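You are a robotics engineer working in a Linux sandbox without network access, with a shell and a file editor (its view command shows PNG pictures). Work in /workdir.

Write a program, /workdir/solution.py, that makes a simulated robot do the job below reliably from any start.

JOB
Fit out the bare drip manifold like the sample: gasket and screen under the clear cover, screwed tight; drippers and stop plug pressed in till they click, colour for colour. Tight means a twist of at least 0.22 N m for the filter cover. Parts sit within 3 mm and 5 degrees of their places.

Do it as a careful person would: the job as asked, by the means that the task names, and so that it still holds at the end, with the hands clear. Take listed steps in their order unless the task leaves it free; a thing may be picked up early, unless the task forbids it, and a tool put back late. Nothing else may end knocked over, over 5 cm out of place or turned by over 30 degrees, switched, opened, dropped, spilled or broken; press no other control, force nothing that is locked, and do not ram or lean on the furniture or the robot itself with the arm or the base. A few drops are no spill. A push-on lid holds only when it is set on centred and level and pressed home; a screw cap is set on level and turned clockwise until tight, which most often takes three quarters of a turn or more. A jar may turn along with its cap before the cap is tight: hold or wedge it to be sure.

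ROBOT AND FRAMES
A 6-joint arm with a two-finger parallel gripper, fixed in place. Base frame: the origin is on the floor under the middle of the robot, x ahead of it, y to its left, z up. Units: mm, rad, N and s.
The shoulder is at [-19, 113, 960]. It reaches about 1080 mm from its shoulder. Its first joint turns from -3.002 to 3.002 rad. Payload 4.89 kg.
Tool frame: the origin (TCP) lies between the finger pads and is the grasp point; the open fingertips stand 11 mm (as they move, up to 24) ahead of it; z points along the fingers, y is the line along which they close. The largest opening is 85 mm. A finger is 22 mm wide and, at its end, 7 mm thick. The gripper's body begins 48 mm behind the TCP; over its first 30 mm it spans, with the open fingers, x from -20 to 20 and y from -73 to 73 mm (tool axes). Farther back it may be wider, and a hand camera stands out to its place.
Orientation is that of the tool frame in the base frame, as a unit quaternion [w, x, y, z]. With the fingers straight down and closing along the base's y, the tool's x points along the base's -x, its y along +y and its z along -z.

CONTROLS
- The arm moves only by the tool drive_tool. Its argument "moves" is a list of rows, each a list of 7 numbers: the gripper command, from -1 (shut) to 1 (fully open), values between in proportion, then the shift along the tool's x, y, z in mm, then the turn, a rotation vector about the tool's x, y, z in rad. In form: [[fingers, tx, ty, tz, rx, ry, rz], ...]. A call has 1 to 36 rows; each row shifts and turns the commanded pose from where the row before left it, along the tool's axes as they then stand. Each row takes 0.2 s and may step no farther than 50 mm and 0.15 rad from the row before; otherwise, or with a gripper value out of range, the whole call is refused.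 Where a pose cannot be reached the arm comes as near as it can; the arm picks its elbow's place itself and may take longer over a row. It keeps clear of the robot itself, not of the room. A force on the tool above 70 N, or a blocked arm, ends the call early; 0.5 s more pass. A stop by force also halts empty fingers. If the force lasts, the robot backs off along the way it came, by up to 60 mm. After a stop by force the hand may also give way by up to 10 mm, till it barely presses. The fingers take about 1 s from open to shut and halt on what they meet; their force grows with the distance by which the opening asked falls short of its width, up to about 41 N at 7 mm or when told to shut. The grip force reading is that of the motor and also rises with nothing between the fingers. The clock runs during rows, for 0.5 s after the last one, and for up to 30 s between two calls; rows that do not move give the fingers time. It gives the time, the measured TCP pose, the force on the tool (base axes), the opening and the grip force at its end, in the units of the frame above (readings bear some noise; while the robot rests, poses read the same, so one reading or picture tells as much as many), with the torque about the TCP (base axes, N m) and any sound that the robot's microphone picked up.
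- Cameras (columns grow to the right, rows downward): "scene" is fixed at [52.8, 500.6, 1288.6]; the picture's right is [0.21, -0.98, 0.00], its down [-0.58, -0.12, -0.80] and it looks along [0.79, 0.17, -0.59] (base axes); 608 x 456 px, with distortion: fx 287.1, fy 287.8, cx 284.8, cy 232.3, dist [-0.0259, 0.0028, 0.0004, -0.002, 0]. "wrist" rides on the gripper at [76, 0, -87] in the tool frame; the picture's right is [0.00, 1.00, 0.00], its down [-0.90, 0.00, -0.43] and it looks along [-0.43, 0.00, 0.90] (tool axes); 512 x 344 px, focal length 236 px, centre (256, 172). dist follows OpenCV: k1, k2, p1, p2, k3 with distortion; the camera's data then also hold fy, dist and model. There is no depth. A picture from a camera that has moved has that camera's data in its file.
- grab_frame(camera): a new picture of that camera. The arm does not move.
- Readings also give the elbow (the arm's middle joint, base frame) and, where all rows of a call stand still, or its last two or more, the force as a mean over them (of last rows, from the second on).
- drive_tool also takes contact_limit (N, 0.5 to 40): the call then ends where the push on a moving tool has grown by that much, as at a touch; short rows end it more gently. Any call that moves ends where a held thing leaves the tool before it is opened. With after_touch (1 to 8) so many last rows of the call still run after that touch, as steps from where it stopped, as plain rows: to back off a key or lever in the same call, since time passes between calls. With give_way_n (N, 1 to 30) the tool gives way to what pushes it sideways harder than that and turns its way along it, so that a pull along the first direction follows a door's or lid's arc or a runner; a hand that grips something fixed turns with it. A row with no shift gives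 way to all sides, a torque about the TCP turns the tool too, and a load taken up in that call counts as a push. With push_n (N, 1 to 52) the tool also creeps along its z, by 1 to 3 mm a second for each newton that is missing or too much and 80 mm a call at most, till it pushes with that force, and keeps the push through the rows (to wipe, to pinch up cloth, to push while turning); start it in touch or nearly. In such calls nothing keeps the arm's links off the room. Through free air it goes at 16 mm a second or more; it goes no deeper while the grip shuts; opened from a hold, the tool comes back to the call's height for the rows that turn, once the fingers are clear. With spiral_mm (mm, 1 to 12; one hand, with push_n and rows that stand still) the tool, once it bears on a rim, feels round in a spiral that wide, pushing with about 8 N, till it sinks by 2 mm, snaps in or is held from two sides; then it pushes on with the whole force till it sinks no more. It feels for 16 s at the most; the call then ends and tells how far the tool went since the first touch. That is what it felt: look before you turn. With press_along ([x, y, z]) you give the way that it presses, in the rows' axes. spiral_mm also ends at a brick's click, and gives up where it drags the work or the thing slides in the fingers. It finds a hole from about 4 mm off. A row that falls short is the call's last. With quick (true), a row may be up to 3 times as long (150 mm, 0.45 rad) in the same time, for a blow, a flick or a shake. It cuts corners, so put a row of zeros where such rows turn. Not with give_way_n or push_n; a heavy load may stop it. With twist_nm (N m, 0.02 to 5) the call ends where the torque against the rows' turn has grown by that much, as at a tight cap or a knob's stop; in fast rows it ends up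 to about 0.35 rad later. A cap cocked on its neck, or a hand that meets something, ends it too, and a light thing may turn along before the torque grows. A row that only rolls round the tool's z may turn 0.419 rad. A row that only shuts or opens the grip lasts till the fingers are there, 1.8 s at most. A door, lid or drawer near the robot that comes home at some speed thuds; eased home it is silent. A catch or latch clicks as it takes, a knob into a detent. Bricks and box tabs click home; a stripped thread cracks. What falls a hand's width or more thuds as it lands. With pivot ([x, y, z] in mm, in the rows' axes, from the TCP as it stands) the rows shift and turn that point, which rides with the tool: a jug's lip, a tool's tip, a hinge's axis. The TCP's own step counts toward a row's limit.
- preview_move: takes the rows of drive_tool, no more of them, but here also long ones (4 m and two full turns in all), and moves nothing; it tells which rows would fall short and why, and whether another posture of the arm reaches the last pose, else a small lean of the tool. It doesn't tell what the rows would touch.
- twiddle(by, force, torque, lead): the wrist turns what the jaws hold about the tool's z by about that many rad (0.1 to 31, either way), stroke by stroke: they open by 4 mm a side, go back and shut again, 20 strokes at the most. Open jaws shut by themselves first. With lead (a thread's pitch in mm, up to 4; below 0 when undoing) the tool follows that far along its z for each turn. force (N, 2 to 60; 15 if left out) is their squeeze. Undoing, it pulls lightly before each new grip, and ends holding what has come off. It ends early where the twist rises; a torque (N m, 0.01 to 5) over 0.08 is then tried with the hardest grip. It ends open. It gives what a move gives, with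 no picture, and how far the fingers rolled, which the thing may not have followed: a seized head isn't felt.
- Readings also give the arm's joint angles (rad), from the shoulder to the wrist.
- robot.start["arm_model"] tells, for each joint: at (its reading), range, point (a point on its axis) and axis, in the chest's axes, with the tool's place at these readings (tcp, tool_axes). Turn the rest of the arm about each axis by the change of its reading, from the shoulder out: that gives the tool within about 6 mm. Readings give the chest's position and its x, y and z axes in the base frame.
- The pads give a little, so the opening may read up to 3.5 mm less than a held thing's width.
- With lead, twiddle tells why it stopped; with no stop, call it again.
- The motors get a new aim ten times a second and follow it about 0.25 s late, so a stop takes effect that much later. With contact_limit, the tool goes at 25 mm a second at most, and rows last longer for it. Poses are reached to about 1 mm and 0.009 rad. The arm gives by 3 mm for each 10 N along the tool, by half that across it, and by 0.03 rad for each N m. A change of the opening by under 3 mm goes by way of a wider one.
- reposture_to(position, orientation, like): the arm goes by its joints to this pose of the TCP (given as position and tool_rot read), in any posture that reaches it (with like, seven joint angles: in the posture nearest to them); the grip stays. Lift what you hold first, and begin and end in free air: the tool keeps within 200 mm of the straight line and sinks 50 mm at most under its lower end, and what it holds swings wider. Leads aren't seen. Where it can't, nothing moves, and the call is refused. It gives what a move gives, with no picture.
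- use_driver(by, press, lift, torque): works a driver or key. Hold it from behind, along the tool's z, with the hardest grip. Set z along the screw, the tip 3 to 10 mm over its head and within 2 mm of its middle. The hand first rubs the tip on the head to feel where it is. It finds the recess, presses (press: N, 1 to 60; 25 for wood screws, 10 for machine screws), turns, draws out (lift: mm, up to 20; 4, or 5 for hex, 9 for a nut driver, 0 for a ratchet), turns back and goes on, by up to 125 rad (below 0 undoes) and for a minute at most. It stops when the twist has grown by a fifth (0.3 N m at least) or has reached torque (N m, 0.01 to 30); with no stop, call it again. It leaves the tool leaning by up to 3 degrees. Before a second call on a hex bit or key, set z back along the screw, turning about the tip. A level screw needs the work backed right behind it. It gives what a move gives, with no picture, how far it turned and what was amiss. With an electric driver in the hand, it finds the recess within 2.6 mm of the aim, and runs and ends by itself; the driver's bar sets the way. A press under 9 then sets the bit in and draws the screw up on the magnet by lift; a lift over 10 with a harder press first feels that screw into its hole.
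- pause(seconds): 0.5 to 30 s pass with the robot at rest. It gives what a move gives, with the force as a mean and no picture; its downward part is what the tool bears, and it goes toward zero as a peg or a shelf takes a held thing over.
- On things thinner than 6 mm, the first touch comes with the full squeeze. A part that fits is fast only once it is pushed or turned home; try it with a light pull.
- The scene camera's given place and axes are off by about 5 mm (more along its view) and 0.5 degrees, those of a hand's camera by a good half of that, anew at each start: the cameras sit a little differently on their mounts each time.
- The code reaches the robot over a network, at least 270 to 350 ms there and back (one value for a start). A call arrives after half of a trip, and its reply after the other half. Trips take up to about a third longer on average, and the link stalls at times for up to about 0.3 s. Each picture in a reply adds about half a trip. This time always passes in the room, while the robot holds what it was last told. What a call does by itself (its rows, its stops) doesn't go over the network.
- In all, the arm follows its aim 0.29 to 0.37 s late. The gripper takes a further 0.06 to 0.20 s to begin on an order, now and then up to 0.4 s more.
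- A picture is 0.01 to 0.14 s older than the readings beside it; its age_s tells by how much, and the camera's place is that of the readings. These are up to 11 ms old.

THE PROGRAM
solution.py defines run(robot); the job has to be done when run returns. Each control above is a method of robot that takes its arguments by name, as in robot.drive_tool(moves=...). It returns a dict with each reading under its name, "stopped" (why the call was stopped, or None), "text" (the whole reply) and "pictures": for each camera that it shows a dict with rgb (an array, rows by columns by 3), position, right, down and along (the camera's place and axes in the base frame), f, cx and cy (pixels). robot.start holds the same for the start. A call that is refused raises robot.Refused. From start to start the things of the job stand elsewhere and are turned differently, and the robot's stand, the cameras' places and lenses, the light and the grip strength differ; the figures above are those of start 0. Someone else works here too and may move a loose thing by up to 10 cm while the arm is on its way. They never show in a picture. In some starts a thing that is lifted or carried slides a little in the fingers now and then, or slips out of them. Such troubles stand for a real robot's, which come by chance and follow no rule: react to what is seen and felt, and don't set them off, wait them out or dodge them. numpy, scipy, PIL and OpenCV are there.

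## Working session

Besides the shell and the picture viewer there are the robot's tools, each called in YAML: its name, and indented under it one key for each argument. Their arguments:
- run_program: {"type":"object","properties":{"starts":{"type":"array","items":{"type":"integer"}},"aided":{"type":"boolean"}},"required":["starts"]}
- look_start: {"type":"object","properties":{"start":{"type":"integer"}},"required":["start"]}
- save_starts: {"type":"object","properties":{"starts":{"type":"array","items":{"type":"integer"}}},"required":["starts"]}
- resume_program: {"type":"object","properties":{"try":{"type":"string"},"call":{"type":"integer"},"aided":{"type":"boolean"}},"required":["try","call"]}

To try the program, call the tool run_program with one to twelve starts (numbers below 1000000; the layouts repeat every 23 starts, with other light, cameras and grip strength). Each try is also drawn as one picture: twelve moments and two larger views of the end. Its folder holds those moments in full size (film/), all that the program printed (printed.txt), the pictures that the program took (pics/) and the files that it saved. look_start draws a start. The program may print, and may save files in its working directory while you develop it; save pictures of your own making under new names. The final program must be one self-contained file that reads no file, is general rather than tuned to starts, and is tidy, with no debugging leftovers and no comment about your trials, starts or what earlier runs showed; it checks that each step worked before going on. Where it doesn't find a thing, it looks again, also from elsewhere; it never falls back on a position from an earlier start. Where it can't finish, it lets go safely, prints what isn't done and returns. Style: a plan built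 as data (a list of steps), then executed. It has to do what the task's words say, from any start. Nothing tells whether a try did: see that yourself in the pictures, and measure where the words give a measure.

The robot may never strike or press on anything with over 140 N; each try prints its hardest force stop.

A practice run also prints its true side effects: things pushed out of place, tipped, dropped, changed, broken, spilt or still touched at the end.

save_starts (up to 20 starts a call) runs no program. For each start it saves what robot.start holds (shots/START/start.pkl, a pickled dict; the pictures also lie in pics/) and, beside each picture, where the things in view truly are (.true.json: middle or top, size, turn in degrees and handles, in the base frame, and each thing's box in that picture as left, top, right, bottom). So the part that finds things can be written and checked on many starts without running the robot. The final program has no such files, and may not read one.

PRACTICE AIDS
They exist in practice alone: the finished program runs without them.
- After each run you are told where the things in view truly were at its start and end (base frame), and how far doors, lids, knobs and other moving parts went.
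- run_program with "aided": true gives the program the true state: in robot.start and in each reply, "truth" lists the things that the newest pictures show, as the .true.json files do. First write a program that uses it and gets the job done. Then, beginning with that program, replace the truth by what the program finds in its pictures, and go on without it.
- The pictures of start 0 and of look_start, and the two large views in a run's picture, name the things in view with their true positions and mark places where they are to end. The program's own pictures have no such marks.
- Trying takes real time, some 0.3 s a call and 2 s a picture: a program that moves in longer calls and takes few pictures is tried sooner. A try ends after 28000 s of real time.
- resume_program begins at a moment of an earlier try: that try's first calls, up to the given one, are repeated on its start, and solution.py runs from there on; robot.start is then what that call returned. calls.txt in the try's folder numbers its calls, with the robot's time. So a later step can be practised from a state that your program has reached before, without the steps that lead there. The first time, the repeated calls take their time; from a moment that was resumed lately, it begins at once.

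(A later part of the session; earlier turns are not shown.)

run_program:
  starts: [38,43,45,46,47,48]
  aided: true

```text
start 38: the program ran to its end; ended at 1589 s after 550 calls; force stops 0; side effects: none; picture: runs/037_start38/film.png
truly, at the start (base frame, mm): bare drip manifold middle [275.0, 821.0, 764.0], turned 44.0 degrees; gasket middle [174.0, 648.0, 754.0], turned -42.0 degrees; filter screen middle [100.0, 660.0, 769.0], turned -138.0 degrees; filter cover middle [82.0, 723.0, 770.0], turned 57.0 degrees; dripper middle [337.0, 766.0, 762.0], turned -45.0 degrees; dripper middle [414.0, 842.0, 762.0], turned -45.0 degrees; stop plug middle [489.0, 897.0, 752.0], turned -37.0 degrees; dripper middle [302.0, 672.0, 758.0], turned 56.0 degrees; dripper middle [251.0, 637.0, 758.0], turned -49.0 degrees; dripper middle [363.0, 791.0, 762.0], turned -45.0 degrees; dripper middle [286.0, 715.0, 762.0], turned -45.0 degrees; gasket rest middle [174.0, 648.0, 746.0], turned 48.0 degrees; mouldy soil block middle [49.0, 856.0, 761.0], turned -25.0 degrees
truly, at the end (base frame, mm): bare drip manifold middle [275.0, 821.0, 764.0], turned 44.0 degrees; gasket middle [212.0, 756.0, 776.0], turned -36.0 degrees; filter screen middle [212.0, 756.0, 803.0], turned -12.0 degrees; filter cover middle [212.0, 756.0, 814.0], turned 32.0 degrees; dripper middle [252.0, 795.0, 782.0], turned 123.0 degrees; dripper middle [357.0, 825.0, 748.0], turned 107.0 degrees; stop plug middle [287.0, 828.0, 776.0], turned -26.0 degrees; dripper middle [304.0, 845.0, 782.0], turned -34.0 degrees; dripper middle [322.0, 862.0, 782.0], turned -37.0 degrees; dripper middle [339.0, 878.0, 782.0], turned -45.0 degrees; dripper middle [356.0, 895.0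, 782.0], turned 148.0 degrees; dripper holder middle [337.0, 766.0, 747.0], turned 45.0 degrees; sample drip manifold middle [202.0, 902.0, 789.0], turned 45.0 degrees; gasket rest middle [174.0, 648.0, 746.0], turned 48.0 degrees; mouldy soil block middle [49.0, 856.0, 761.0], turned -25.0 degrees; vermiculite cup middle [21.0, 1011.0, 783.0], turned -45.0 degrees
DROP gasket rise (array([-103.,  -49.,   14.]), 0)
DROP dripper of port 5 way (array([ 10., -66.,  22.]), 91)
DROP dripper of port 2 way (array([152., -51.,   8.]), 91)
setback: fit the dripper of port 2: the dripper of port 2 is nowhere to be seen
not fitted: the dripper of port 2
the manifold is fitted out
t 1588.5 pics 121 cpu 454

start 43: the program ran to its end; ended at 1936 s after 704 calls; force stops 0; side effects: none; picture: runs/037_start43/film.png
truly, at the start (base frame, mm): bare drip manifold middle [310.0, 722.0, 764.0], turned 45.0 degrees; gasket middle [223.0, 530.0, 754.0], turned -41.0 degrees; filter screen middle [52.0, 701.0, 769.0], turned 42.0 degrees; filter cover middle [136.0, 597.0, 770.0], turned 96.0 degrees; dripper middle [348.0, 655.0, 762.0], turned -46.0 degrees; dripper middle [472.0, 805.0, 758.0], turned -134.0 degrees; stop plug middle [501.0, 845.0, 752.0], turned 131.0 degrees; dripper middle [516.0, 799.0, 758.0], turned -53.0 degrees; dripper middle [322.0, 630.0, 762.0], turned -46.0 degrees; dripper middle [374.0, 680.0, 762.0], turned -46.0 degrees; dripper middle [297.0, 604.0, 762.0], turned -46.0 degrees; plastic plant pot middle [-49.0, 813.0, 785.0], turned -45.0 degrees
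truly, at the end (base frame, mm): bare drip manifold middle [310.0, 721.0, 764.0], turned 45.0 degrees; gasket middle [248.0, 655.0, 776.0], turned -41.0 degrees; filter screen middle [249.0, 655.0, 803.0], turned 164.0 degrees; filter cover middle [249.0, 655.0, 814.0], turned 84.0 degrees; dripper middle [288.0, 695.0, 782.0], turned 134.0 degrees; dripper middle [305.0, 712.0, 782.0], turned 100.0 degrees; stop plug middle [322.0, 729.0, 776.0], turned -122.0 degrees; dripper middle [339.0, 746.0, 782.0], turned 145.0 degrees; dripper middle [356.0, 763.0, 782.0], turned -27.0 degrees; dripper middle [373.0, 780.0, 782.0], turned -46.0 degrees; dripper middle [390.0, 797.0, 782.0], turned 141.0 degrees; dripper holder middle [348.0, 655.0, 747.0], turned 44.0 degrees; sample drip manifold middle [237.0, 795.0, 789.0], turned 45.0 degrees; gasket rest middle [223.0, 530.0, 746.0], turned 49.0 degrees; mouldy soil block middle [85.0, 750.0, 761.0], turned -25.0 degrees; vermiculite cup middle [56.0, 906.0, 783.0], turned -45.0 degrees
DROP screen way (array([-69.,  48.,  10.]), 90)
setback: fit the screen: the arm was stopped in row 19: the force on the tool changed by as much as was asked; the commanded pose now lies on the row's line, as far along as the tool got
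DROP dripper of port 7 way (array([132., -24.,  30.]), 0)
DROP stop plug seat (array([132., -46.,  18.]), 136)
the manifold is fitted out
t 1936.2 pics 136 cpu 536

start 45: the program ran to its end; ended at 1672 s after 706 calls; force stops 0; side effects: none; picture: runs/037_start45/film.png
truly, at the start (base frame, mm): bare drip manifold middle [691.0, -280.0, 764.0], turned -90.0 degrees; gasket middle [621.0, -92.0, 754.0], turned -179.0 degrees; filter screen middle [902.0, -80.0, 769.0], turned -64.0 degrees; filter cover middle [789.0, -106.0, 770.0], turned -144.0 degrees; dripper middle [602.0, -165.0, 762.0], turned -176.0 degrees; dripper middle [688.0, -123.0, 758.0], turned -67.0 degrees; gasket rest middle [621.0, -92.0, 746.0], turned -89.0 degrees
truly, at the end (base frame, mm): bare drip manifold middle [691.0, -280.0, 764.0], turned -90.0 degrees; gasket middle [688.0, -191.0, 776.0], turned -179.0 degrees; filter screen middle [691.0, -188.0, 804.0], turned -176.0 degrees; filter cover middle [699.0, -185.0, 814.0], turned -165.0 degrees; dripper middle [688.0, -246.0, 782.0], turned -11.0 degrees; dripper middle [688.0, -270.0, 782.0], turned -175.0 degrees; stop plug middle [688.0, -294.0, 776.0], turned -64.0 degrees; dripper middle [688.0, -318.0, 782.0], turned 122.0 degrees; dripper middle [688.0, -342.0, 782.0], turned 135.0 degrees; dripper middle [688.0, -366.0, 782.0], turned 77.0 degrees; dripper middle [688.0, -390.0, 782.0], turned 130.0 degrees; dripper holder middle [610.0, -273.0, 747.0], turned -86.0 degrees; sample drip manifold middle [795.0, -280.0, 789.0], turned -90.0 degrees; gasket rest middle [621.0, -92.0, 746.0], turned -89.0 degrees; mouldy soil block middle [870.0, -140.0, 761.0], turned -160.0 degrees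; vermiculite cup middle [1000.0, -230.0, 783.0], turned 180.0 degrees
DROP cover seat (array([-6., 11., 74.]), 19)
DROP dripper of port 7 seat (array([312., -16.,   8.]), 91)
DROP dripper of port 6 way (array([199.,   0.,  42.]), 0)
DROP dripper of port 4 way (array([ 63., -29.,  30.]), 0)
setback: fit the dripper of port 2: the seat of the dripper of port 2 is not where it was
DROP dripper of port 1 seat (array([55., -0., 43.]), 0)
DROP stop plug seat (array([ 27., -48.,   8.]), 91)
the manifold is fitted out
t 1671.5 pics 148 cpu 280

start 46: the program ran to its end; ended at 1936 s after 711 calls; force stops 0; side effects: none; picture: runs/037_start46/film.png
truly, at the start (base frame, mm): bare drip manifold middle [415.0, 662.0, 764.0], turned 93.0 degrees; gasket middle [476.0, 470.0, 754.0], turned 5.0 degrees; filter screen middle [388.0, 476.0, 769.0], turned -101.0 degrees; filter cover middle [319.0, 505.0, 770.0], turned -18.0 degrees; dripper middle [497.0, 680.0, 762.0], turned 0.0 degrees; dripper middle [485.0, 876.0, 758.0], turned 33.0 degrees; stop plug middle [317.0, 843.0, 752.0], turned -55.0 degrees; dripper middle [497.0, 572.0, 762.0], turned 0.0 degrees; dripper middle [497.0, 644.0, 762.0], turned 0.0 degrees; dripper middle [497.0, 716.0, 762.0], turned 0.0 degrees; dripper middle [538.0, 705.0, 758.0], turned -70.0 degrees; gasket rest middle [476.0, 470.0, 746.0], turned 95.0 degrees
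truly, at the end (base frame, mm): bare drip manifold middle [414.0, 662.0, 764.0], turned 93.0 degrees; gasket middle [421.0, 572.0, 776.0], turned 20.0 degrees; filter screen middle [421.0, 571.0, 803.0], turned 37.0 degrees; filter cover middle [422.0, 572.0, 814.0], turned -6.0 degrees; dripper middle [419.0, 628.0, 782.0], turned -168.0 degrees; dripper middle [418.0, 652.0, 782.0], turned 137.0 degrees; stop plug middle [417.0, 676.0, 776.0], turned -48.0 degrees; dripper middle [416.0, 700.0, 782.0], turned -60.0 degrees; dripper middle [414.0, 724.0, 782.0], turned -173.0 degrees; dripper middle [413.0, 748.0, 782.0], turned 0.0 degrees; dripper middle [412.0, 772.0, 782.0], turned 16.0 degrees; dripper holder middle [497.0, 680.0, 747.0], turned 90.0 degrees; sample drip manifold middle [305.0, 680.0, 789.0], turned 90.0 degrees; gasket rest middle [476.0, 470.0, 746.0], turned 95.0 degrees; mouldy soil block middle [230.0, 540.0, 761.0], turned 20.0 degrees; vermiculite cup middle [100.0, 630.0, 783.0], turned 0.0 degrees
truly, parts that move: seed packet flap turns from 0 (shut) to 180 (open) degrees: 0 at the start, 0 to 0 on the way, 0 at the end
DROP screen way (array([-77.,  39.,  10.]), 90)
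DROP dripper of port 7 seat (array([199.,  -1.,  43.]), 0)
DROP dripper of port 5 way (array([114., -46.,   8.]), 91)
DROP dripper of port 2 way (array([131., -45.,   8.]), 91)
the manifold is fitted out
t 1935.8 pics 136 cpu 522

start 47: the program ran to its end; ended at 1808 s after 664 calls; force stops 0; side effects: none; picture: runs/037_start47/film.png
truly, at the start (base frame, mm): bare drip manifold middle [292.0, 770.0, 764.0], turned 48.0 degrees; gasket middle [182.0, 568.0, 754.0], turned -47.0 degrees; filter screen middle [114.0, 615.0, 769.0], turned 12.0 degrees; filter cover middle [63.0, 660.0, 770.0], turned -101.0 degrees; dripper middle [337.0, 695.0, 762.0], turned -45.0 degrees; dripper middle [452.0, 910.0, 758.0], turned 147.0 degrees; stop plug middle [388.0, 746.0, 756.0], turned -45.0 degrees; dripper middle [357.0, 656.0, 758.0], turned -85.0 degrees; dripper middle [312.0, 670.0, 762.0], turned -45.0 degrees; dripper middle [362.0, 721.0, 762.0], turned -45.0 degrees; dripper middle [254.0, 557.0, 758.0], turned -73.0 degrees; gasket rest middle [182.0, 568.0, 746.0], turned 43.0 degrees; dripper holder middle [337.0, 695.0, 747.0], turned 45.0 degrees
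truly, at the end (base frame, mm): bare drip manifold middle [292.0, 770.0, 764.0], turned 47.0 degrees; gasket middle [233.0, 701.0, 776.0], turned -5.0 degrees; filter screen middle [234.0, 700.0, 803.0], turned -32.0 degrees; filter cover middle [234.0, 701.0, 814.0], turned -90.0 degrees; dripper middle [272.0, 742.0, 782.0], turned -141.0 degrees; dripper middle [288.0, 760.0, 782.0], turned -81.0 degrees; stop plug middle [304.0, 778.0, 776.0], turned -51.0 degrees; dripper middle [320.0, 796.0, 782.0], turned -176.0 degrees; dripper middle [336.0, 813.0, 782.0], turned 149.0 degrees; dripper middle [353.0, 831.0, 782.0], turned -144.0 degrees; dripper middle [369.0, 849.0, 782.0], turned -67.0 degrees; dripper holder middle [337.0, 695.0, 747.0], turned 45.0 degrees; sample drip manifold middle [201.0, 831.0, 789.0], turned 45.0 degrees; gasket rest middle [182.0, 568.0, 746.0], turned 43.0 degrees; mouldy soil block middle [49.0, 785.0, 761.0], turned -25.0 degrees; vermiculite cup middle [21.0, 940.0, 783.0], turned -45.0 degrees
DROP cover seat (array([ 0., -0., 74.]), 0)
DROP dripper of port 6 way (array([133., -30.,  20.]), 91)
DROP dripper of port 5 way (array([  69., -130.,    8.]), 91)
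DROP dripper of port 1 seat (array([52., -4., 42.]), 91)
the manifold is fitted out
t 1807.6 pics 131 cpu 467

start 48: the program ran to its end; ended at 8582 s after 2341 calls; force stops 0; side effects: none; picture: runs/037_start48/film.png
truly, at the start (base frame, mm): bare drip manifold middle [140.0, 825.0, 764.0], turned 46.0 degrees; gasket middle [45.0, 652.0, 754.0], turned -41.0 degrees; filter screen middle [12.0, 725.0, 769.0], turned 167.0 degrees; filter cover middle [-25.0, 759.0, 770.0], turned -45.0 degrees; dripper middle [209.0, 721.0, 758.0], turned 134.0 degrees; dripper middle [302.0, 982.0, 758.0], turned -99.0 degrees; stop plug middle [247.0, 817.0, 756.0], turned -45.0 degrees; dripper middle [-55.0, 799.0, 758.0], turned -25.0 degrees; dripper middle [308.0, 924.0, 758.0], turned -94.0 degrees; dripper middle [256.0, 767.0, 758.0], turned 116.0 degrees; dripper middle [120.0, 634.0, 758.0], turned -42.0 degrees; gasket rest middle [45.0, 652.0, 746.0], turned 49.0 degrees; dripper holder middle [196.0, 766.0, 747.0], turned 45.0 degrees
truly, at the end (base frame, mm): filter screen middle [347.0, 849.0, 749.0], turned -118.0 degrees; filter cover middle [-25.0, 759.0, 770.0], turned -45.0 degrees; dripper middle [209.0, 721.0, 758.0], turned 134.0 degrees; stop plug middle [247.0, 817.0, 756.0], turned -45.0 degrees; dripper middle [-55.0, 799.0, 758.0], turned -25.0 degrees; dripper middle [308.0, 924.0, 758.0], turned -94.0 degrees; dripper middle [256.0, 767.0, 758.0], turned 116.0 degrees; dripper holder middle [197.0, 766.0, 747.0], turned 45.0 degrees; sample drip manifold middle [60.0, 902.0, 789.0], turned 45.0 degrees
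DROP screen way (array([ 29., -33.,  29.]), 139)
setback: fit the screen: the screen does not stay upright
setback: fit the screen: the screen does not stay upright
setback: fit the screen: the screen does not stay upright
setback: fit the screen: the screen does not stay upright
setback: fit the screen: the screen does not stay upright
setback: fit the screen: the screen does not stay upright
setback: fit the screen: the screen does not stay upright
setback: fit the screen: the screen does not stay upright
setback: fit the screen: the screen does not stay upright
setback: fit the screen: the screen does not stay upright
not done: fit the screen
not done: drop cover
not done: fit the cover
not done: drop dripper of port 7
not done: fit the dripper of port 7
not done: drop dripper of port 6
not done: fit the dripper of port 6
not done: fit the dripper of port 5
not done: drop dripper of port 4
not done: fit the dripper of port 4
not done: drop dripper of port 2
not done: fit the dripper of port 2
not done: drop dripper of port 1
not done: fit the dripper of port 1
not done: drop stop plug
not done: fit the stop plug
not fitted: the screen
not fitted: the cover
not fitted: the dripper of port 7
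not fitted: the dripper of port 6
not fitted: the dripper of port 5
not fitted: the dripper of port 4
not fitted: the dripper of port 2
not fitted: the dripper of port 1
not fitted: the stop plug
t 8581.8 pics 415 cpu 4157
```

```bash
cd /workdir; ls; wc -l src/p?_*.py; grep -E "PLAN|sightings screen" runs/037_start48/trace.txt | head -30
```

```text
__pycache__
all.txt
build.sh
dev
pics
runs
shots
solution.py
src
src_old
src_v2
src_v3
src_v4
start0
v
  126 src/p0_base.py
  112 src/p1_cam.py
  249 src/p2_fit.py
  360 src/p3_parts.py
  128 src/p4_arm.py
  748 src/p5_job.py
 1723 total
    sightings screen [ 74. 756. 853.] (220, 290) [108.  766.2 792. ] y148 t139 s0.97 | [144.7 751.4 750.1] y338 t43 s0.67
    sightings screen [138. 747. 752.] (93, 200) [108.2 766.1 791.6] y149 t139 s0.95 | [108.2 766.1 791.6] y149 t139 s0.95 | [144.9 751.6 748.6] y339 t43 s0.60
    PLAN screen [ 29. -33.  29.] t139 rad p0 ->90 [-31.53  -0.   -13.12]
    sightings screen [322. 863. 751.] (220, 290) [378.  848.2 750.7] y345 t90 s0.77 | [378.  848.2 750.7] y345 t90 s0.77
    sightings screen [326. 862. 751.] (93, 200) [378.  848.  750.7] y345 t90 s0.82 | [378.  848.  750.7] y345 t90 s0.82
    PLAN screen [ 257. -128.   10.] t90 rad p-10 ->90 [-35.45  -0.    23.18]
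    sightings screen [343. 883. 751.] (220, 290) [342.8 825.3 750.8] y270 t90 s0.78 | [342.8 825.3 750.8] y270 t90 s0.78
    sightings screen [343. 879. 751.] (93, 200) [342.8 825.4 750.8] y270 t90 s0.83 | [342.8 825.4 750.8] y270 t90 s0.83
    PLAN screen [ 251. -123.   10.] t90 rad p-10 ->-90 [35.45 -0.   10.68]
    sightings screen [321. 863. 750.] (220, 290) [371.7 833.2 750.7] y330 t90 s0.72 | [371.7 833.2 750.7] y330 t90 s0.72
    sightings screen [325. 860. 751.] (93, 200) [371.9 833.3 750.7] y330 t90 s0.83 | [371.9 833.3 750.7] y330 t90 s0.83
    PLAN screen [ 249. -131.   10.] t90 rad p-10 ->-90 [35.45 -0.   10.68]
    sightings screen [322. 863. 753.] (220, 290) [371.8 832.8 750.7] y329 t90 s0.72 | [371.8 832.8 750.7] y329 t90 s0.72
    sightings screen [326. 861. 751.] (93, 200) [372.3 833.1 750.7] y329 t90 s0.81 | [372.3 833.1 750.7] y329 t90 s0.81
    PLAN screen [ 250. -131.   10.] t90 rad p-10 ->-90 [35.45  0.   10.68]
    sightings screen [322. 862. 752.] (220, 290) [372.5 832.6 750.7] y330 t90 s0.71 | [372.5 832.6 750.7] y330 t90 s0.71
    sightings screen [326. 860. 751.] (93, 200) [372.7 832.8 750.7] y330 t90 s0.82 | [372.7 832.8 750.7] y330 t90 s0.82
    PLAN screen [ 249. -132.   10.] t90 rad p-10 ->-90 [35.45  0.   10.68]
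    sightings screen [322. 862. 751.] (220, 290) [371.9 832.6 750.7] y329 t90 s0.71 | [371.9 832.6 750.7] y329 t90 s0.71
    sightings screen [325. 860. 751.] (93, 200) [371.9 832.9 750.7] y330 t90 s0.83 | [371.9 832.9 750.7] y330 t90 s0.83
    PLAN screen [ 249. -131.   10.] t90 rad p-10 ->-90 [35.45  0.   10.68]
    sightings screen [323. 863. 751.] (220, 290) [373.  833.4 750.7] y330 t90 s0.73 | [373.  833.4 750.7] y330 t90 s0.73
    sightings screen [326. 861. 751.] (93, 200) [372.9 833.6 750.7] y330 t90 s0.78 | [372.9 833.6 750.7] y330 t90 s0.78
    PLAN screen [ 250. -131.   10.] t90 rad p-10 ->-90 [35.45 -0.   10.68]
    sightings screen [323. 864. 751.] (220, 290) [373.1 834.4 750.7] y330 t90 s0.72 | [373.1 834.4 750.7] y330 t90 s0.72
    sightings screen [327. 862. 751.] (93, 200) [373.2 834.4 750.7] y330 t90 s0.79 | [373.2 834.4 750.7] y330 t90 s0.79
    PLAN screen [ 251. -131.   10.] t90 rad p-10 ->-90 [35.45  0.   10.68]
    sightings screen [323. 863. 751.] (220, 290) [373.3 833.9 750.7] y330 t90 s0.71 | [373.3 833.9 750.7] y330 t90 s0.71
    sightings screen [327. 861. 751.] (93, 200) [373.2 833.8 750.7] y330 t90 s0.78 | [373.2 833.8 750.7] y330 t90 s0.78
    PLAN screen [ 250. -131.   10.] t90 rad p-10 ->-90 [35.45 -0.   10.68]
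```

```bash
cd /workdir; python dev/picks.py 037_start48 screen 6 2>&1 | tail -30; ls runs/037_start48 | head
```

```text
pick 1 truth [12.0, 725.0, 769.0] t 0 y 167.0 in tool [ 0.6  0.1 32.7] y-axis bearing -134 pitch -0
     #80 z844.9 w38.2 f-0  | #82 z824.4 w38.2 f0  | #83 z801.7 w38.2 f0  | #84 z801.7 w19.9 f-0  | #85 z818.1 w19.9 f0  | #86 z913.4 w19.9 f0 
pick 2 truth [124.0, 756.0, 769.0] t 139 y -13.0 in tool [-13.    1.    9.3] y-axis bearing -121 pitch -0
     #131 z778.8 w32.9 f0  | #132 z778.9 w25.6 f-0  | #133 z777.8 w26.0 f0 in row 3: | #134 z778.3 w19.0 f1  | #135 z793.5 w19.0 f0  | #136 z890.1 w19.0 f-0 
pick 3 truth [350.0, 856.0, 749.0] t 91 y 73.0 in tool [-6.4 -0.1 18.1] y-axis bearing 75 pitch -10
     #166 z769.6 w32.6 f-1  | #167 z769.7 w25.6 f0  | #168 z765.7 w25.6 f1  | #169 z765.7 w18.5 f0  | #170 z782.6 w18.5 f-1  | #171 z877.9 w18.5 f0 
pick 4 truth [343.0, 855.0, 750.0] t 90 y -180.0 in tool [ 5.7  0.  15. ] y-axis bearing -179 pitch -10
     #201 z770.0 w32.4 f-0  | #202 z770.1 w26.3 f-1  | #203 z765.4 w26.3 f1  | #204 z765.8 w18.5 f1  | #205 z781.4 w18.5 f-0  | #206 z878.5 w18.5 f0 
pick 5 truth [347.0, 848.0, 749.0] t 91 y 58.0 in tool [ 5.8 -0.4 16.3] y-axis bearing -120 pitch -10
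     #237 z768.7 w32.2 f0  | #238 z768.8 w26.3 f-0  | #239 z765.9 w26.3 f-0  | #240 z766.0 w18.3 f-0  | #241 z781.9 w18.3 f0  | #242 z878.3 w18.3 f-0 
pick 6 truth [347.0, 848.0, 749.0] t 89 y -118.0 in tool [ 6.1  0.4 16.1] y-axis bearing -121 pitch -10
     #273 z769.0 w32.3 f0  | #274 z769.1 w26.4 f-0  | #275 z765.9 w26.4 f-1  | #276 z765.9 w18.5 f1  | #277 z782.0 w18.5 f-0  | #278 z877.0 w18.5 f0 
calls.txt
film
film.png
log.pkl
pics
printed.txt
solution.py
trace.txt
```

```bash
cd /workdir; cat src/p5_job.py
```

```text
# ---------------------------------------------------------------- the job

@dataclass
class Hold:
    """A part in the hand: the tool's pitch at which it is upright, and its foot in the tool frame."""
    part: Part
    pitch: float
    foot: np.ndarray
    set_down_at: float = None  # the tilt at which it goes back on the table; None if it is to be fitted
    across: float = 0.0  # the tool's yaw less the part's: a quarter turn either way if it is held by its ends
    misses: int = 0

    @property
    def width(self):
        return np.ptp(self.part.whole.trunk) if self.across else self.part.kind.width

    @property
    def opening(self):
        kind = self.part.kind
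        return self.width + (kind.opening - kind.width) * (1.0 if self.set_down_at is None else 0.7)

    def points(self):
        lying = self.part.whole.surface(np.zeros(3)) @ tipped(0.0, QUARTER).T
        return self.foot + lying @ tool_axes(self.across, self.pitch - QUARTER)


def ways_to_hold(part):
    """Yields the tool's axes and the holds, as yet without a foot, for setting a part down no farther from upright."""
    sides = [(part.yaw, part.tilt, 0.0), (part.yaw + np.pi, -part.tilt, 0.0)]
    if part.tilt in (0.0, np.pi):
        sides = [(yaw, part.tilt, 0.0) for yaw in np.radians(np.arange(0, 360, 15))]
    elif part.kind is PRESS_IN and part.tilt < 0.55:  # the fingers straighten it as they close
        sides += [(part.yaw + across, 0.0, 0.0) for across in (-QUARTER, QUARTER)]
    elif abs(part.tilt - QUARTER) < 0.2:
        sides += [(part.yaw + across, QUARTER, across) for across in (-QUARTER, QUARTER)]
    for (yaw, tilt, across), pitch in product(sides, LOWEST_PITCH + np.radians(np.arange(0, 61, 10))):
        rests = [QUARTER] if across else [rest for rest in np.copysign(part.whole.tilts, tilt)
                                          if LOWEST_PITCH - 0.01 < pitch + tilt - rest < HIGHEST_PITCH + 0.01]
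        if rests:
            yield tool_axes(yaw, pitch), Hold(part, pitch + tilt, None, rests[0], across)


def footholds(hold, axes, table):
    """Where in the tool frame the part's foot can be for such a hold, and how weak the grip is there."""
    part, shape, tip = hold.part, hold.part.whole, fingertip(hold.width)
    spine, ends = part.axes[:, 2] @ axes, (min(shape.trunk), max(shape.trunk))
    if hold.across:
        waist, contact = np.mean(ends), circle(np.zeros(3), shape.radius, 16)[0][:, [0, 2, 1]]
    else:
        waist = part.kind.waist
        contact = np.outer(np.clip(waist + np.linspace(-7, 7, 8), *ends) - waist, spine)
    waists = np.array([(aside, 0.0, tip - deep) for aside in range(-12, 13) for deep in np.arange(-5, 13, 0.7)])
    depth = lambda points: np.minimum(11 - abs(points[..., 0]), tip - points[..., 2])
    bite = np.sort(depth(waists[:, None] + contact))[:, -3:].mean(1)
    feet, usable = waists - waist * spine, bite > 2
    if hold.across and np.ptp(ends) < shape.height:
        usable &= depth(waists) < -PORT_RADIUS - 0.3  # the fingers stay over its peg and its nozzle
    rest = hold.set_down_at
    spare = -8.0 if part.kind is GASKET else 1.5 if rest else 4.0  # under the fingers; the gasket can flop down
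    for up, room in ((axes[2], part.foot[2] - table - 1.5),
                     (tool_axes(0.0, hold.pitch - rest)[2], part.rest_height(rest) - spare)):
        usable &= feet @ up < (hand_points(hold.width) @ up).min() + room
    weakness = 0.8 * np.maximum(3.5 - bite, 0) ** 2 + 0.05 * abs(7 - bite) + 0.01 * abs(waists[:, 0])
    return feet[usable], weakness[usable]


class Fitter:
    def __init__(self, robot):
        self.robot, self.arm = robot, Arm(robot)
        self.mount, self.table = np.zeros(6), USUAL_TABLE
        self.bare = self.sample = self.hold = None
        self.views, self.parts, self.blocks = [], [], []

    # -------- getting about

    def floor(self, axes):
        """The lowest height of the tool's origin at which the hand and its load pass over everything."""
        points = np.vstack([hand_points(self.arm.width), *([self.hold.points()] if self.hold else [])])
        return self.table + HEADROOM - (points @ axes[2]).min()

    def check(self, stopped):
        if self.hold and self.arm.width < self.hold.part.kind.width - 5:
            part = self.hold.part
            part.last_seen, part.set_downs, self.hold = self.held_foot(), 0, None
            raise Setback(f"the {part.name} has left the hand")
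        if stopped:
            raise Setback(f"the arm was {stopped}")

    def travel(self, place, axes):
        self.check(self.arm.follow(self.arm.route(place, axes, self.floor)))

    def lower(self, place, axes):
        stopped = self.arm.move(place, axes, pace=5.0, contact_limit=8)
        self.check(None)
        if stopped and "blocked" not in stopped:
            self.map_obstacle()
        self.check(stopped)

    def rise(self):
        arm = self.arm
        self.check(arm.move(at_height(arm.place, max(arm.place[2], self.floor(arm.axes))), pace=15.0))

    # -------- looking

    def picture(self):
        """A view from the hand's camera, placed by the arm's own reading so that eye and hand agree."""
        arm = self.arm
        self.check(arm.call("drive_tool", moves=[arm.row()]))
        picture = self.robot.grab_frame(camera="wrist")["pictures"]["wrist"]
        return View({**picture, "position": arm.place + arm.axes @ CAMERA_AT}, self.mount, arm.width)

    def look(self, target, distance, yaw=None, slant=0.0):
        """A picture of the target from about that far off, that yaw and that slant from straight above."""
        now = posture(self.arm.place, self.arm.axes)[1]
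        level = -np.arcsin(LINE_OF_SIGHT[0])
        options = []
        for pitch in level + np.radians(np.arange(-48, 31, 6)):
            lowest = self.floor(tool_axes(0, pitch))
            for turn in np.radians(np.arange(0, 360, 15)) + (yaw if yaw is not None else yaw_and_pitch(self.arm.axes)[0]):
                axes = tool_axes(turn, pitch)
                ray, under = axes @ LINE_OF_SIGHT, target - axes @ CAMERA_AT
                place = under - ray * max(distance, (under[2] - lowest) / ray[2])
                if reachable(place, axes):
                    wish = 0.1 * abs(posture(place, axes)[1] - now) if yaw is None else 0.5 * abs(wrap(turn - yaw))
                    options.append((abs(level - slant - pitch) + wish, place, axes))
        if not options:
            raise Setback("no pose of the arm shows that place")
        self.travel(*min(options, key=lambda option: option[0])[1:])
        return self.picture()

    def find_manifold(self):
        hand, tried = self.arm.place, []
        spots = likely_spots(View(self.robot.start["pictures"]["scene"]), hand)
        spots += [at_height(SHOULDER + 700 * heading(bearing(hand) + turn), self.table)
                  for turn in (0, 0.7, -0.7, 1.4, -1.4)]
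        for spot in spots:
            nearer = SHOULDER + (spot - SHOULDER) * min(1, 800 / flat_distance(spot, SHOULDER))
            for bar in dark_bars(self.look(at_height(nearer, self.table), 500, bearing(spot)), self.table):
                if flat_distance(bar, SHOULDER) < 1000 and sum(flat_distance(bar, old) < 60 for old in tried) < 2:
                    tried.append(bar)
                    view = self.look(bar, 290, bearing(bar) + 0.8 * (-1) ** len(tried))
                    frame = find_bare_manifold(view, bar, self.table)
                    if frame:
                        self.bare = frame
                        return
        raise Setback("the bare manifold is nowhere to be seen")

    def calibrate_camera(self):
        middle = self.bare.at(100, 0, DECK)
        self.table = self.bare.origin[2]
        self.views = [self.look(middle, 215, bearing(middle) + turn, slant) for turn, slant in
                      ((2.5, 0.0), (1.3, 0.6), (0.1, 0.1), (-1.2, 0.6), (-1.8, -0.4), (-2.7, 0.0))]
        self.mount, self.bare = calibrate(self.views, self.bare)
        self.table = self.bare.origin[2]
        for view in self.views:
            view.correct(self.mount)

    def look_round(self, spot, distance=250, slant=0.25):
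        return [self.look(spot, distance, bearing(spot) + turn, slant) for turn in (-1.9, 0.0, 1.9)]

    def survey(self):
        self.views += [self.look(self.bare.at(along, left, 20), 290) for along, left in SWEEP]

    def look_beside_manifold(self):
        for left in (110, -110):
            self.views += self.look_round(self.bare.at(110, left, DECK))

    def read_sample(self):
        """Finds the sample and lists the parts that it shows, in the order in which they go on."""
        faces = ring_candidates(self.views, self.bare.at(100), 330, self.table + PRESS_IN.seat + PRESS_IN.shape.face,
                                PRESS_IN.face_edges, 30)
        frames = [frame_of_row(faces[index], self.table) for index in rows_of_seven(faces, 0.03)]
        frames = [frame for frame in frames if flat_distance(frame.at(128), self.bare.at(128)) > 30]
        if not frames:
            raise Setback("the sample is nowhere to be seen")
        filter_parts = [Part("gasket", GASKET, 0.0, ORANGE, GASKET.shape),
                        Part("screen", SCREEN, 0.0, LIGHT_BLUE, WHOLE_SCREEN),
                        Part("cover", COVER, 0.0, DARK_GREY, WHOLE_COVER)]
        ports = [Part(f"dripper of port {k + 1}", PRESS_IN, along, None, WHOLE_DRIPPER) for k, along in enumerate(PORTS)]
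        self.sample, share = fit_manifold(self.views, max(frames, key=partial(right_way_round, self.views)),
                                          [(part.kind.shape, part.seat) for part in filter_parts + ports])
        if share < 0.3:
            raise Setback("the sample does not show clearly")
        for part in ports:
            part.shade = shade_at(self.views, PRESS_IN, self.sample.at(*part.seat))
        plug = max(ports, key=lambda part: ring_colour(self.views, self.sample.at(part.along, 0, 52), 0.5).min())
        plug.name, plug.whole = "stop plug", WHOLE_PLUG
        self.parts = filter_parts + [part for part in ports[::-1] if part is not plug] + [plug]

    def vacant(self, place, part, manifolds):
        """Whether this part may be loose at the place: it is off these manifolds, and no twin of the part is there."""
        twins = [self.bare.at(other.along) if other.fitted else other.foot for other in self.parts
                 if np.linalg.norm(other.shade - part.shade) < 0.5]
        return not (any(BASE_SPAN[0] < u < BASE_SPAN[1] and abs(v) < BASE_HALF_WIDTH
                        for u, v, _ in (frame.local(place) for frame in manifolds))
                    or any(twin is not None and flat_distance(place, twin) < 12 for twin in twins))

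    def mismatch(self, part, views, foot):
        """How unlike the part the colour is at this place: under 1 where it will do."""
        seen = shade_at(views, part.kind, foot)
        own = np.linalg.norm(seen - part.shade)
        nearest = min(np.linalg.norm(seen - other.shade) for other in self.parts if other.kind is part.kind)
        return own / (0.25 if part.kind is PRESS_IN else 0.42) + (own > nearest + 0.03)

    def identify_parts(self):
        """Gives a foot to the parts that the views show standing loose."""
        for kind in {part.kind for part in self.parts}:
            found = list(standing_parts(self.views, kind, self.bare.at(90), 420, self.table))
            for part in (part for part in self.parts if part.kind is kind):
                options = [(self.mismatch(part, self.views, foot), sureness, foot) for foot, sureness in found
                           if self.vacant(foot, part, (self.bare, self.sample))]
                options = [option for option in options if option[0] < 1]
                if options:
                    part.foot = part.last_seen = min(options, key=lambda option: 0.5 * option[0] - option[1])[2]

    def sightings(self, part, spot, half, distance, slant, least_score):
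        """Looks round a spot; gives the poses in which the part may stand or lie there, the likeliest first."""
        def has_its_colour(seen):
            pose = seen.foot, tipped(seen.yaw, seen.tilt), NO_SHIFT
            rival = max(colouring(views, other, *pose)[0] for other in self.parts if other.whole is part.whole)
            return colouring(views, part, *pose)[0] > max(0.8 * rival, 0.1)

        views = self.look_round(at_height(spot, self.table + 10), distance, slant)
        found = [Sighting(foot, 0.0, 0.0, pose_scores(views, part, foot, UPRIGHT)[0] + 0.05)
                 for foot, _ in standing_parts(views, part.kind, spot, half, self.table)
                 if self.vacant(foot, part, (self.bare, self.sample)) and self.mismatch(part, views, foot) < 1]
        grid = level_grid(spot, half, 1.0, self.table)
        ports = (flat_distance(grid[..., None, :], self.bare.at(PORTS)) < PORT_RADIUS + 2).any(-1)
        ground = Ground(grid, np.where(ports, PRESS_IN.seat, self.known_heights(grid, self.parts)))
        barred = (self.bare, self.sample) if part.kind is COVER else (self.sample,)  # the cover has their colour
        patches = [patch for patch in (spot, *colour_patches(views, part, ground.points[::2, ::2]))
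                   if self.vacant(patch, part, barred) and self.mapped(self.tabletop, patch[None])[0]]
        toppled = [resting_pose(views, part, patch, ground) for patch in patches[:8]]
        found += [seen for seen in toppled if seen.score > least_score and has_its_colour(seen)]
        return sorted(found, key=lambda seen: -seen.score)

    def search(self, part):
        """Finds a loose part afresh, upright or toppled, beginning where it was last seen."""
        spots, tried = [self.bare.at(along, left) for along, left in SWEEP], []
        sure = sure_score(part)
        for spot in spots if part.last_seen is None else [part.last_seen, *spots]:
            for lead in self.sightings(part, spot, 220, 290, 0.25, max(sure - 0.12, 0.55))[:4]:
                middle = lead.foot + part.whole.middle * tipped(lead.yaw, lead.tilt)[:, 2]
                if all(flat_distance(middle, old) > 15 for old in tried):
                    tried.append(middle)
                    for seen in self.sightings(part, middle, 35 + part.whole.height, 200, 0.35, sure):
                        moved = part.last_seen is None or flat_distance(seen.foot, part.last_seen) > 3
                        part.foot = part.last_seen = seen.foot
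                        part.yaw, part.tilt = seen.yaw, seen.tilt
                        if moved:
                            self.clutter[flat_distance(self.grid, part.points.mean(0)) < part.whole.height / 2 + 10] = 0
                        return
        raise Lost(f"the {part.name} is nowhere to be seen")

    def find_the_rest(self):
        for part in self.parts:
            if part.foot is None:
                self.search(part)

    def locate_manifold(self, views):
        """Measures the manifold's place anew, however far it has been moved; tells whether the views show it."""
< truncated lines 264-412 >
...2] > self.table + max(part.kind.stands) + 2
        axes, hold = self.hold_for_turning(part) if astray else self.hold_for_fitting(part)
        lowest = (part.foot + (hand_points(hold.width) - hold.foot) @ axes.T)[:, 2].min()
        off_the_table = max(self.table + 4 - lowest, 0)
        just_clear = part.points[:, 2].max() + 3 - lowest
        grasp = lambda over: foot - axes @ hold.foot + over * UP
        foot, part.foot = part.foot, None
        part.vain_grasps += (axes,)
        arm.opening = hold.opening
        self.travel(grasp(0), axes)
        self.lower(grasp(just_clear + 20), axes)
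        if not astray:
            foot = part.last_seen = self.confirmed(part, foot)
        arm.settle(grasp(just_clear), axes)
        arm.move(grasp(off_the_table), axes, pace=2.5, contact_limit=5)
        if arm.place[2] > grasp(off_the_table + 4)[2]:
            self.map_obstacle()
            raise Setback(f"the fingers met something beside the {part.name}")
        if off_the_table or astray:
            arm.grip(hold.width + 6)
            arm.move(grasp(-2.0 if astray else -1.0), axes, pace=1.0, contact_limit=3)
        arm.grip(0)
        if not -3.5 < arm.width - hold.width < (6 if astray else 3):
            raise Setback(f"the fingers did not close on the {part.name}")
        hold.foot = np.where([True, False, True], (foot - arm.place) @ arm.axes, hold.foot)
        self.hold = hold
        self.check(arm.move(arm.place + 16 * UP, axes, pace=4.0))
        part.vain_grasps = ()
        self.rise()

    def confirmed(self, part, foot):
        """The foot of a standing part as measured from near by."""
        view = self.picture()
        foot, share = fit_near(view, part, foot, level_grid((0, 0), 6, 0.5, 0.0).reshape(-1, 3))
        if share < 0.5 or self.mismatch(part, [view], foot) > 1.3:
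            raise Setback(f"the {part.name} is not where it was")
        return foot

    def set_down(self):
        arm = self.arm
        place, axes = self.free_pose()
        self.travel(place, tool_axes(yaw_and_pitch(axes)[0], 0.0))
        self.travel(place, axes)
        self.lower(place + 20 * UP, axes)
        touched = arm.move(place - 14 * UP, axes, pace=1.0, contact_limit=3)
        self.check(None)
        if not touched:
            self.tabletop &= flat_distance(self.grid, self.held_foot()) > 60
            raise Setback(f"there is no table under the {self.hold.part.name}")
        self.press_down(2, 5)
        self.hold.part.set_downs += 1
        self.let_go()

    def let_go(self):
        hold = self.hold
        hold.part.last_seen = self.held_foot()
        self.arm.grip(hold.opening)
        self.hold = None
        self.check(self.arm.move(self.arm.place + 20 * UP, pace=5.0))
        self.rise()

    # -------- fitting

    def held_foot(self):
        return self.arm.place + self.arm.axes @ self.hold.foot

    def held_height(self):
        return self.held_foot()[2] - self.table

    def held_surface(self, view):
        """Points on the held part as it was when the view was taken."""
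        return view.given_place + (self.hold.points() - CAMERA_AT) @ CAMERA_AXES @ view.given_axes.T

    def measure_hold(self, view):
        """Measures where the part sits in the hand: it may be off to one side, or have slid along the plumb line."""
        arm, believed = self.arm, self.held_foot()
        across, options = Frame(np.zeros(3), yaw_and_pitch(arm.axes)[0]), [(-np.inf, believed)]
        for along, up, doubt in ((np.arange(-7, 7.1, 0.5), 0.0, 0.0), (0.0, np.arange(-20, -0.9, 0.5), 0.15),
                                 (0.0, np.arange(2, 8.1, 0.5), 0.35)):
            shifts = across.at(*np.meshgrid(along, np.arange(-1.5, 1.6, 0.5), up)).reshape(-1, 3)
            foot, share = fit_near(view, self.hold.part, believed, shifts)
            if share > 0.4:
                options.append((share - doubt - 0.15 * flat_distance(foot, believed), foot))
        self.hold.foot = (max(options, key=lambda option: option[0])[1] - arm.place) @ arm.axes

    def take_aim(self, leeway):
        """Measures the hold and the place of the seat; tells whether the manifold has stayed put."""
        part, view = self.hold.part, self.picture()
        fingers, view.hidden = view.hidden, np.zeros_like(view.hidden)
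        self.measure_hold(view)
        view.hidden = fingers
        view.hide(self.held_surface(view))
        frame, share = fit_manifold([view], self.bare, self.fitted_shapes(), part.along, yaw_stiffness=60)
        stayed = (share > 0.5 and flat_distance(frame.at(part.along), self.bare.at(part.along)) < 2.5
                  and not off_by_whole_ports([view], frame, self.fitted_shapes(), leeway))
        if stayed:
            self.bare = frame
        return stayed

    def press_down(self, force, rows, **options):
        self.arm.call("drive_tool", moves=[self.arm.row()] * rows, push_n=force,
                      press_along=[float(v) for v in -self.arm.axes[2]], **options)
        self.check(None)

    def clicked(self):
        return bool(self.arm.sounds) and any(word in self.arm.sounds[-1] for word in ("snap", "click"))

    def lifts_off(self):
        """Lifts the held part off the manifold, gently; one that is caught in its seat is lowered again."""
        self.press_down(1, 5)
        caught = self.arm.move(self.arm.place + 12 * UP, pace=1.0, contact_limit=4)
        self.check(None)
        if caught:
            self.press_down(3, 8)
        return not caught

    def bring_over_seat(self, part):
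        seat = self.seat_for_planning(part)
        axes, _ = self.best_axes(part, seat, self.hold.pitch, self.reliefs(seat, part))
        self.travel(seat - axes @ self.hold.foot, axes)
        return axes

    def insert(self, part):
        arm, kind = self.arm, part.kind
        axes = self.bring_over_seat(part)
        if not self.take_aim(leeway=0.0):
            self.look_at_manifold()
            axes = self.bring_over_seat(part)
        over_seat = lambda height: self.bare.at(part.along, 0, height) - axes @ self.hold.foot
        self.check(arm.move(at_height(over_seat(0), arm.place[2]), axes))
        self.lower(over_seat(kind.entry + 10), axes)
        if not self.take_aim(leeway=0.1) and not self.hold.misses:
            self.hold.misses += 1
            raise Setback(f"the seat of the {part.name} is not where it was")
        arm.settle(over_seat(kind.entry + 2.5), axes, tolerance=0.4)
        arm.sounds.clear()
        arm.move(over_seat(kind.landing - 2), axes, pace=1.5, contact_limit=4)
        if self.held_height() > kind.landing + 2.5 and not self.clicked():
            self.press_down(8, 3, spiral_mm=3)
        self.check(None)
        too_high = self.held_height() - kind.entry
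        if too_high > -3 and not self.clicked() and self.lifts_off():
            self.hold.foot -= np.clip(too_high, 0, 15) * arm.axes[2]
            self.hold.misses += 1
            self.hold.set_down_at = 0.0 if self.hold.misses > 1 else None
            raise Setback(f"the {part.name} does not go in")
        for force in (7, 11, 16) if kind is PRESS_IN else ():
            if not self.clicked():
                self.press_down(force, 5)
        part.fitted = kind is not PRESS_IN or self.clicked()
        self.let_go()
        if not part.fitted:
            raise Setback(f"the {part.name} does not click")

    def press_home(self, part):
        """Presses with shut fingers on a part that stands in its port."""
        arm, top = self.arm, self.bare.at(*part.seat) + part.whole.height * UP
        axes, _ = self.best_axes(part, top, 0.0, self.reliefs(top, part))
        place = top + fingertip(0) * UP
        arm.opening = 0
        self.travel(place, axes)
        self.lower(place + 20 * UP, axes)
        arm.settle(place + 12 * UP, axes)
        arm.sounds.clear()
        arm.move(place - 2 * UP, axes, pace=1.5, contact_limit=4)
        for force in (7, 12, 20):
            if not self.clicked():
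                self.press_down(force, 5)
        home = self.clicked() or arm.place[2] < place[2] + 1.5
        self.rise()
        if not home:
            raise Setback(f"the {part.name} does not go home")

    def left_on_seat(self, part):
        """Whether a part that was last seen at its seat stands there; what is pressed or screwed may stand higher."""
        if flat_distance(part.last_seen, self.bare.at(part.along)) > 120:
            return False
        views = self.look_at_manifold(part.along)
        return any(self.seated(part, views, high) for high in ((0,) if part.kind in (GASKET, SCREEN) else (0, 4, 8)))

    def fit(self, part):
        """Brings a part to its place; a toppled one is first stood up, by a quarter turn at a time."""
        if not part.fitted and not self.hold and part.foot is None and self.left_on_seat(part):
            if part.kind is PRESS_IN:
                self.press_home(part)
            part.fitted = True
        for _ in range(6):
            if not part.fitted and not self.hold:
                if part.foot is None:
                    self.search(part)
                self.pick(part)
            if self.hold and self.hold.set_down_at is not None:
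                self.set_down()
            elif self.hold:
                self.insert(part)
        if not part.fitted:
            raise Setback(f"the {part.name} does not stay upright")
        if part.kind in (GASKET, SCREEN) and not self.seated(part, self.look_at_manifold(0.0)):
            part.fitted = False
            raise Setback(f"the {part.name} does not sit in its place")

    def screw_tight(self, cover):
        arm = self.arm
        self.look_at_manifold(0.0)
        place = self.bare.at(0, 0, COVER.landing + 1) - tool_axes(0, 0) @ COVER.foot_in_hand(0.0)
        axes = min((tool_axes(yaw, 0.0) for yaw in np.radians(np.arange(0, 360, 10))),
                   key=lambda tool: abs(posture(place, tool)[1]))
        arm.opening = COVER.opening
        self.travel(place, axes)
        arm.settle(place + 31 * UP, axes)
        self.lower(place, axes)
        tight = False
        for _ in range(6):
            if not tight:
                stopped = arm.call("twiddle", by=25, force=25, torque=TIGHTENING_TORQUE, lead=THREAD_PITCH)
                tight = "torque" in (stopped or "") and abs(arm.state["fingers rolled"]) < 0.3
        arm.grip(COVER.opening + 4)
        self.rise()
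        if not tight:
            raise Setback("the cover does not come tight")
        if not self.seated(cover, self.look_at_manifold(0.0)):
            raise Setback("the cover is not down on its gasket")

    # -------- checking

    def seated(self, part, views, high=0.0):
        """Whether the views show the part on its seat, or that much higher."""
        seat = self.bare.at(*part.seat) + high * UP
        foot, share = fit_upright(views, part.kind, seat)
        return (share > (0.3 if part.kind is COVER else 0.5) and np.linalg.norm(foot - seat) < 3.5
                and self.mismatch(part, views, foot) < 1.3)

    def inspect(self):
        for part in self.parts:
            if not part.fitted:
                self.fit(part)
        views = self.look_at_manifold(PORTS[3])
        for part in self.parts:
            if part.kind is PRESS_IN:
                part.fitted = self.seated(part, views) or self.seated(part, self.look_at_manifold(part.along))
        if not all(part.fitted for part in self.parts):
            raise Setback("not on its seat: " + ", ".join(part.name for part in self.parts if not part.fitted))

    def draw_back(self):
        """Takes the hand up and away, with the part if it still holds one."""
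        if not self.hold and self.arm.opening < 1:
            self.arm.grip(self.arm.width + 12)
        self.rise()

    def leave(self):
        if self.hold:
            self.hold.set_down_at = self.hold.set_down_at or 0.0
            self.set_down()
        self.rise()


# ---------------------------------------------------------------- the plan

@dataclass
class Step:
    title: str
    action: object
    arguments: tuple = ()
    attempts: int = 3
    remedy: object = None  # what is done before a further attempt
    vital: bool = True  # if it is not, the plan goes on without it, and the closing inspection takes it up again


SURVEY = [
    Step("find the bare manifold", Fitter.find_manifold, attempts=2),
    Step("calibrate the hand's camera on it", Fitter.calibrate_camera, remedy=Fitter.find_manifold),
    Step("look over the table", Fitter.survey),
    Step("read the sample", Fitter.read_sample, remedy=Fitter.look_beside_manifold),
    Step("pick out the loose parts", Fitter.identify_parts),
    Step("map the stands that they are on", Fitter.map_stands),
    Step("map what else stands in the way", Fitter.map_clutter),
    Step("search for the parts that did not show", Fitter.find_the_rest, attempts=2),
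]


def assembly(parts):
    plan = []
    for part in parts:
        plan.append(Step(f"fit the {part.name}", Fitter.fit, (part,), attempts=10, remedy=Fitter.look_at_manifold,
                         vital=part.kind is not PRESS_IN))
        if part.kind is COVER:
            plan.append(Step("screw the cover tight", Fitter.screw_tight, (part,)))
    return plan + [Step("inspect the ports", Fitter.inspect, attempts=6)]


def setback_of(title, action, *arguments):
    """Runs an action; gives the setback that ended it, if any."""
    try:
        action(*arguments)
    except (Setback, ValueError, LookupError, cv2.error) as setback:
        print(f"setback: {title}: {setback}")
        return setback
    return None


def carried_out(fitter, step):
    """Tries a step till it works, its attempts are used up, or its part has been searched for in vain too often."""
    vain_searches = 0
    for attempt in range(step.attempts):
        if attempt and step.remedy:
            setback_of(step.title, step.remedy, fitter)
        setback = setback_of(step.title, step.action, fitter, *step.arguments)
        if setback is None:
            return True
        setback_of("draw back", fitter.draw_back)
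        vain_searches += isinstance(setback, Lost)
        if vain_searches == MOST_VAIN_SEARCHES:
            break
    return False


def execute(fitter, plan):
    """Works through the plan; if it has to stop, it gives the steps from there on."""
    for index, step in enumerate(plan):
        if carried_out(fitter, step):
            print(f"done: {step.title}")
        elif step.vital or fitter.hold:
            return plan[index:]
    return []


def run(robot):
    fitter = Fitter(robot)
    left = execute(fitter, SURVEY) or execute(fitter, assembly(fitter.parts))
    setback_of("let go and stand clear", fitter.leave)
    for step in left:
        print(f"not done: {step.title}")
    for part in fitter.parts:
        if not part.fitted:
            print(f"not fitted: the {part.name}")
    if not left:
        print("the manifold is fitted out")
```

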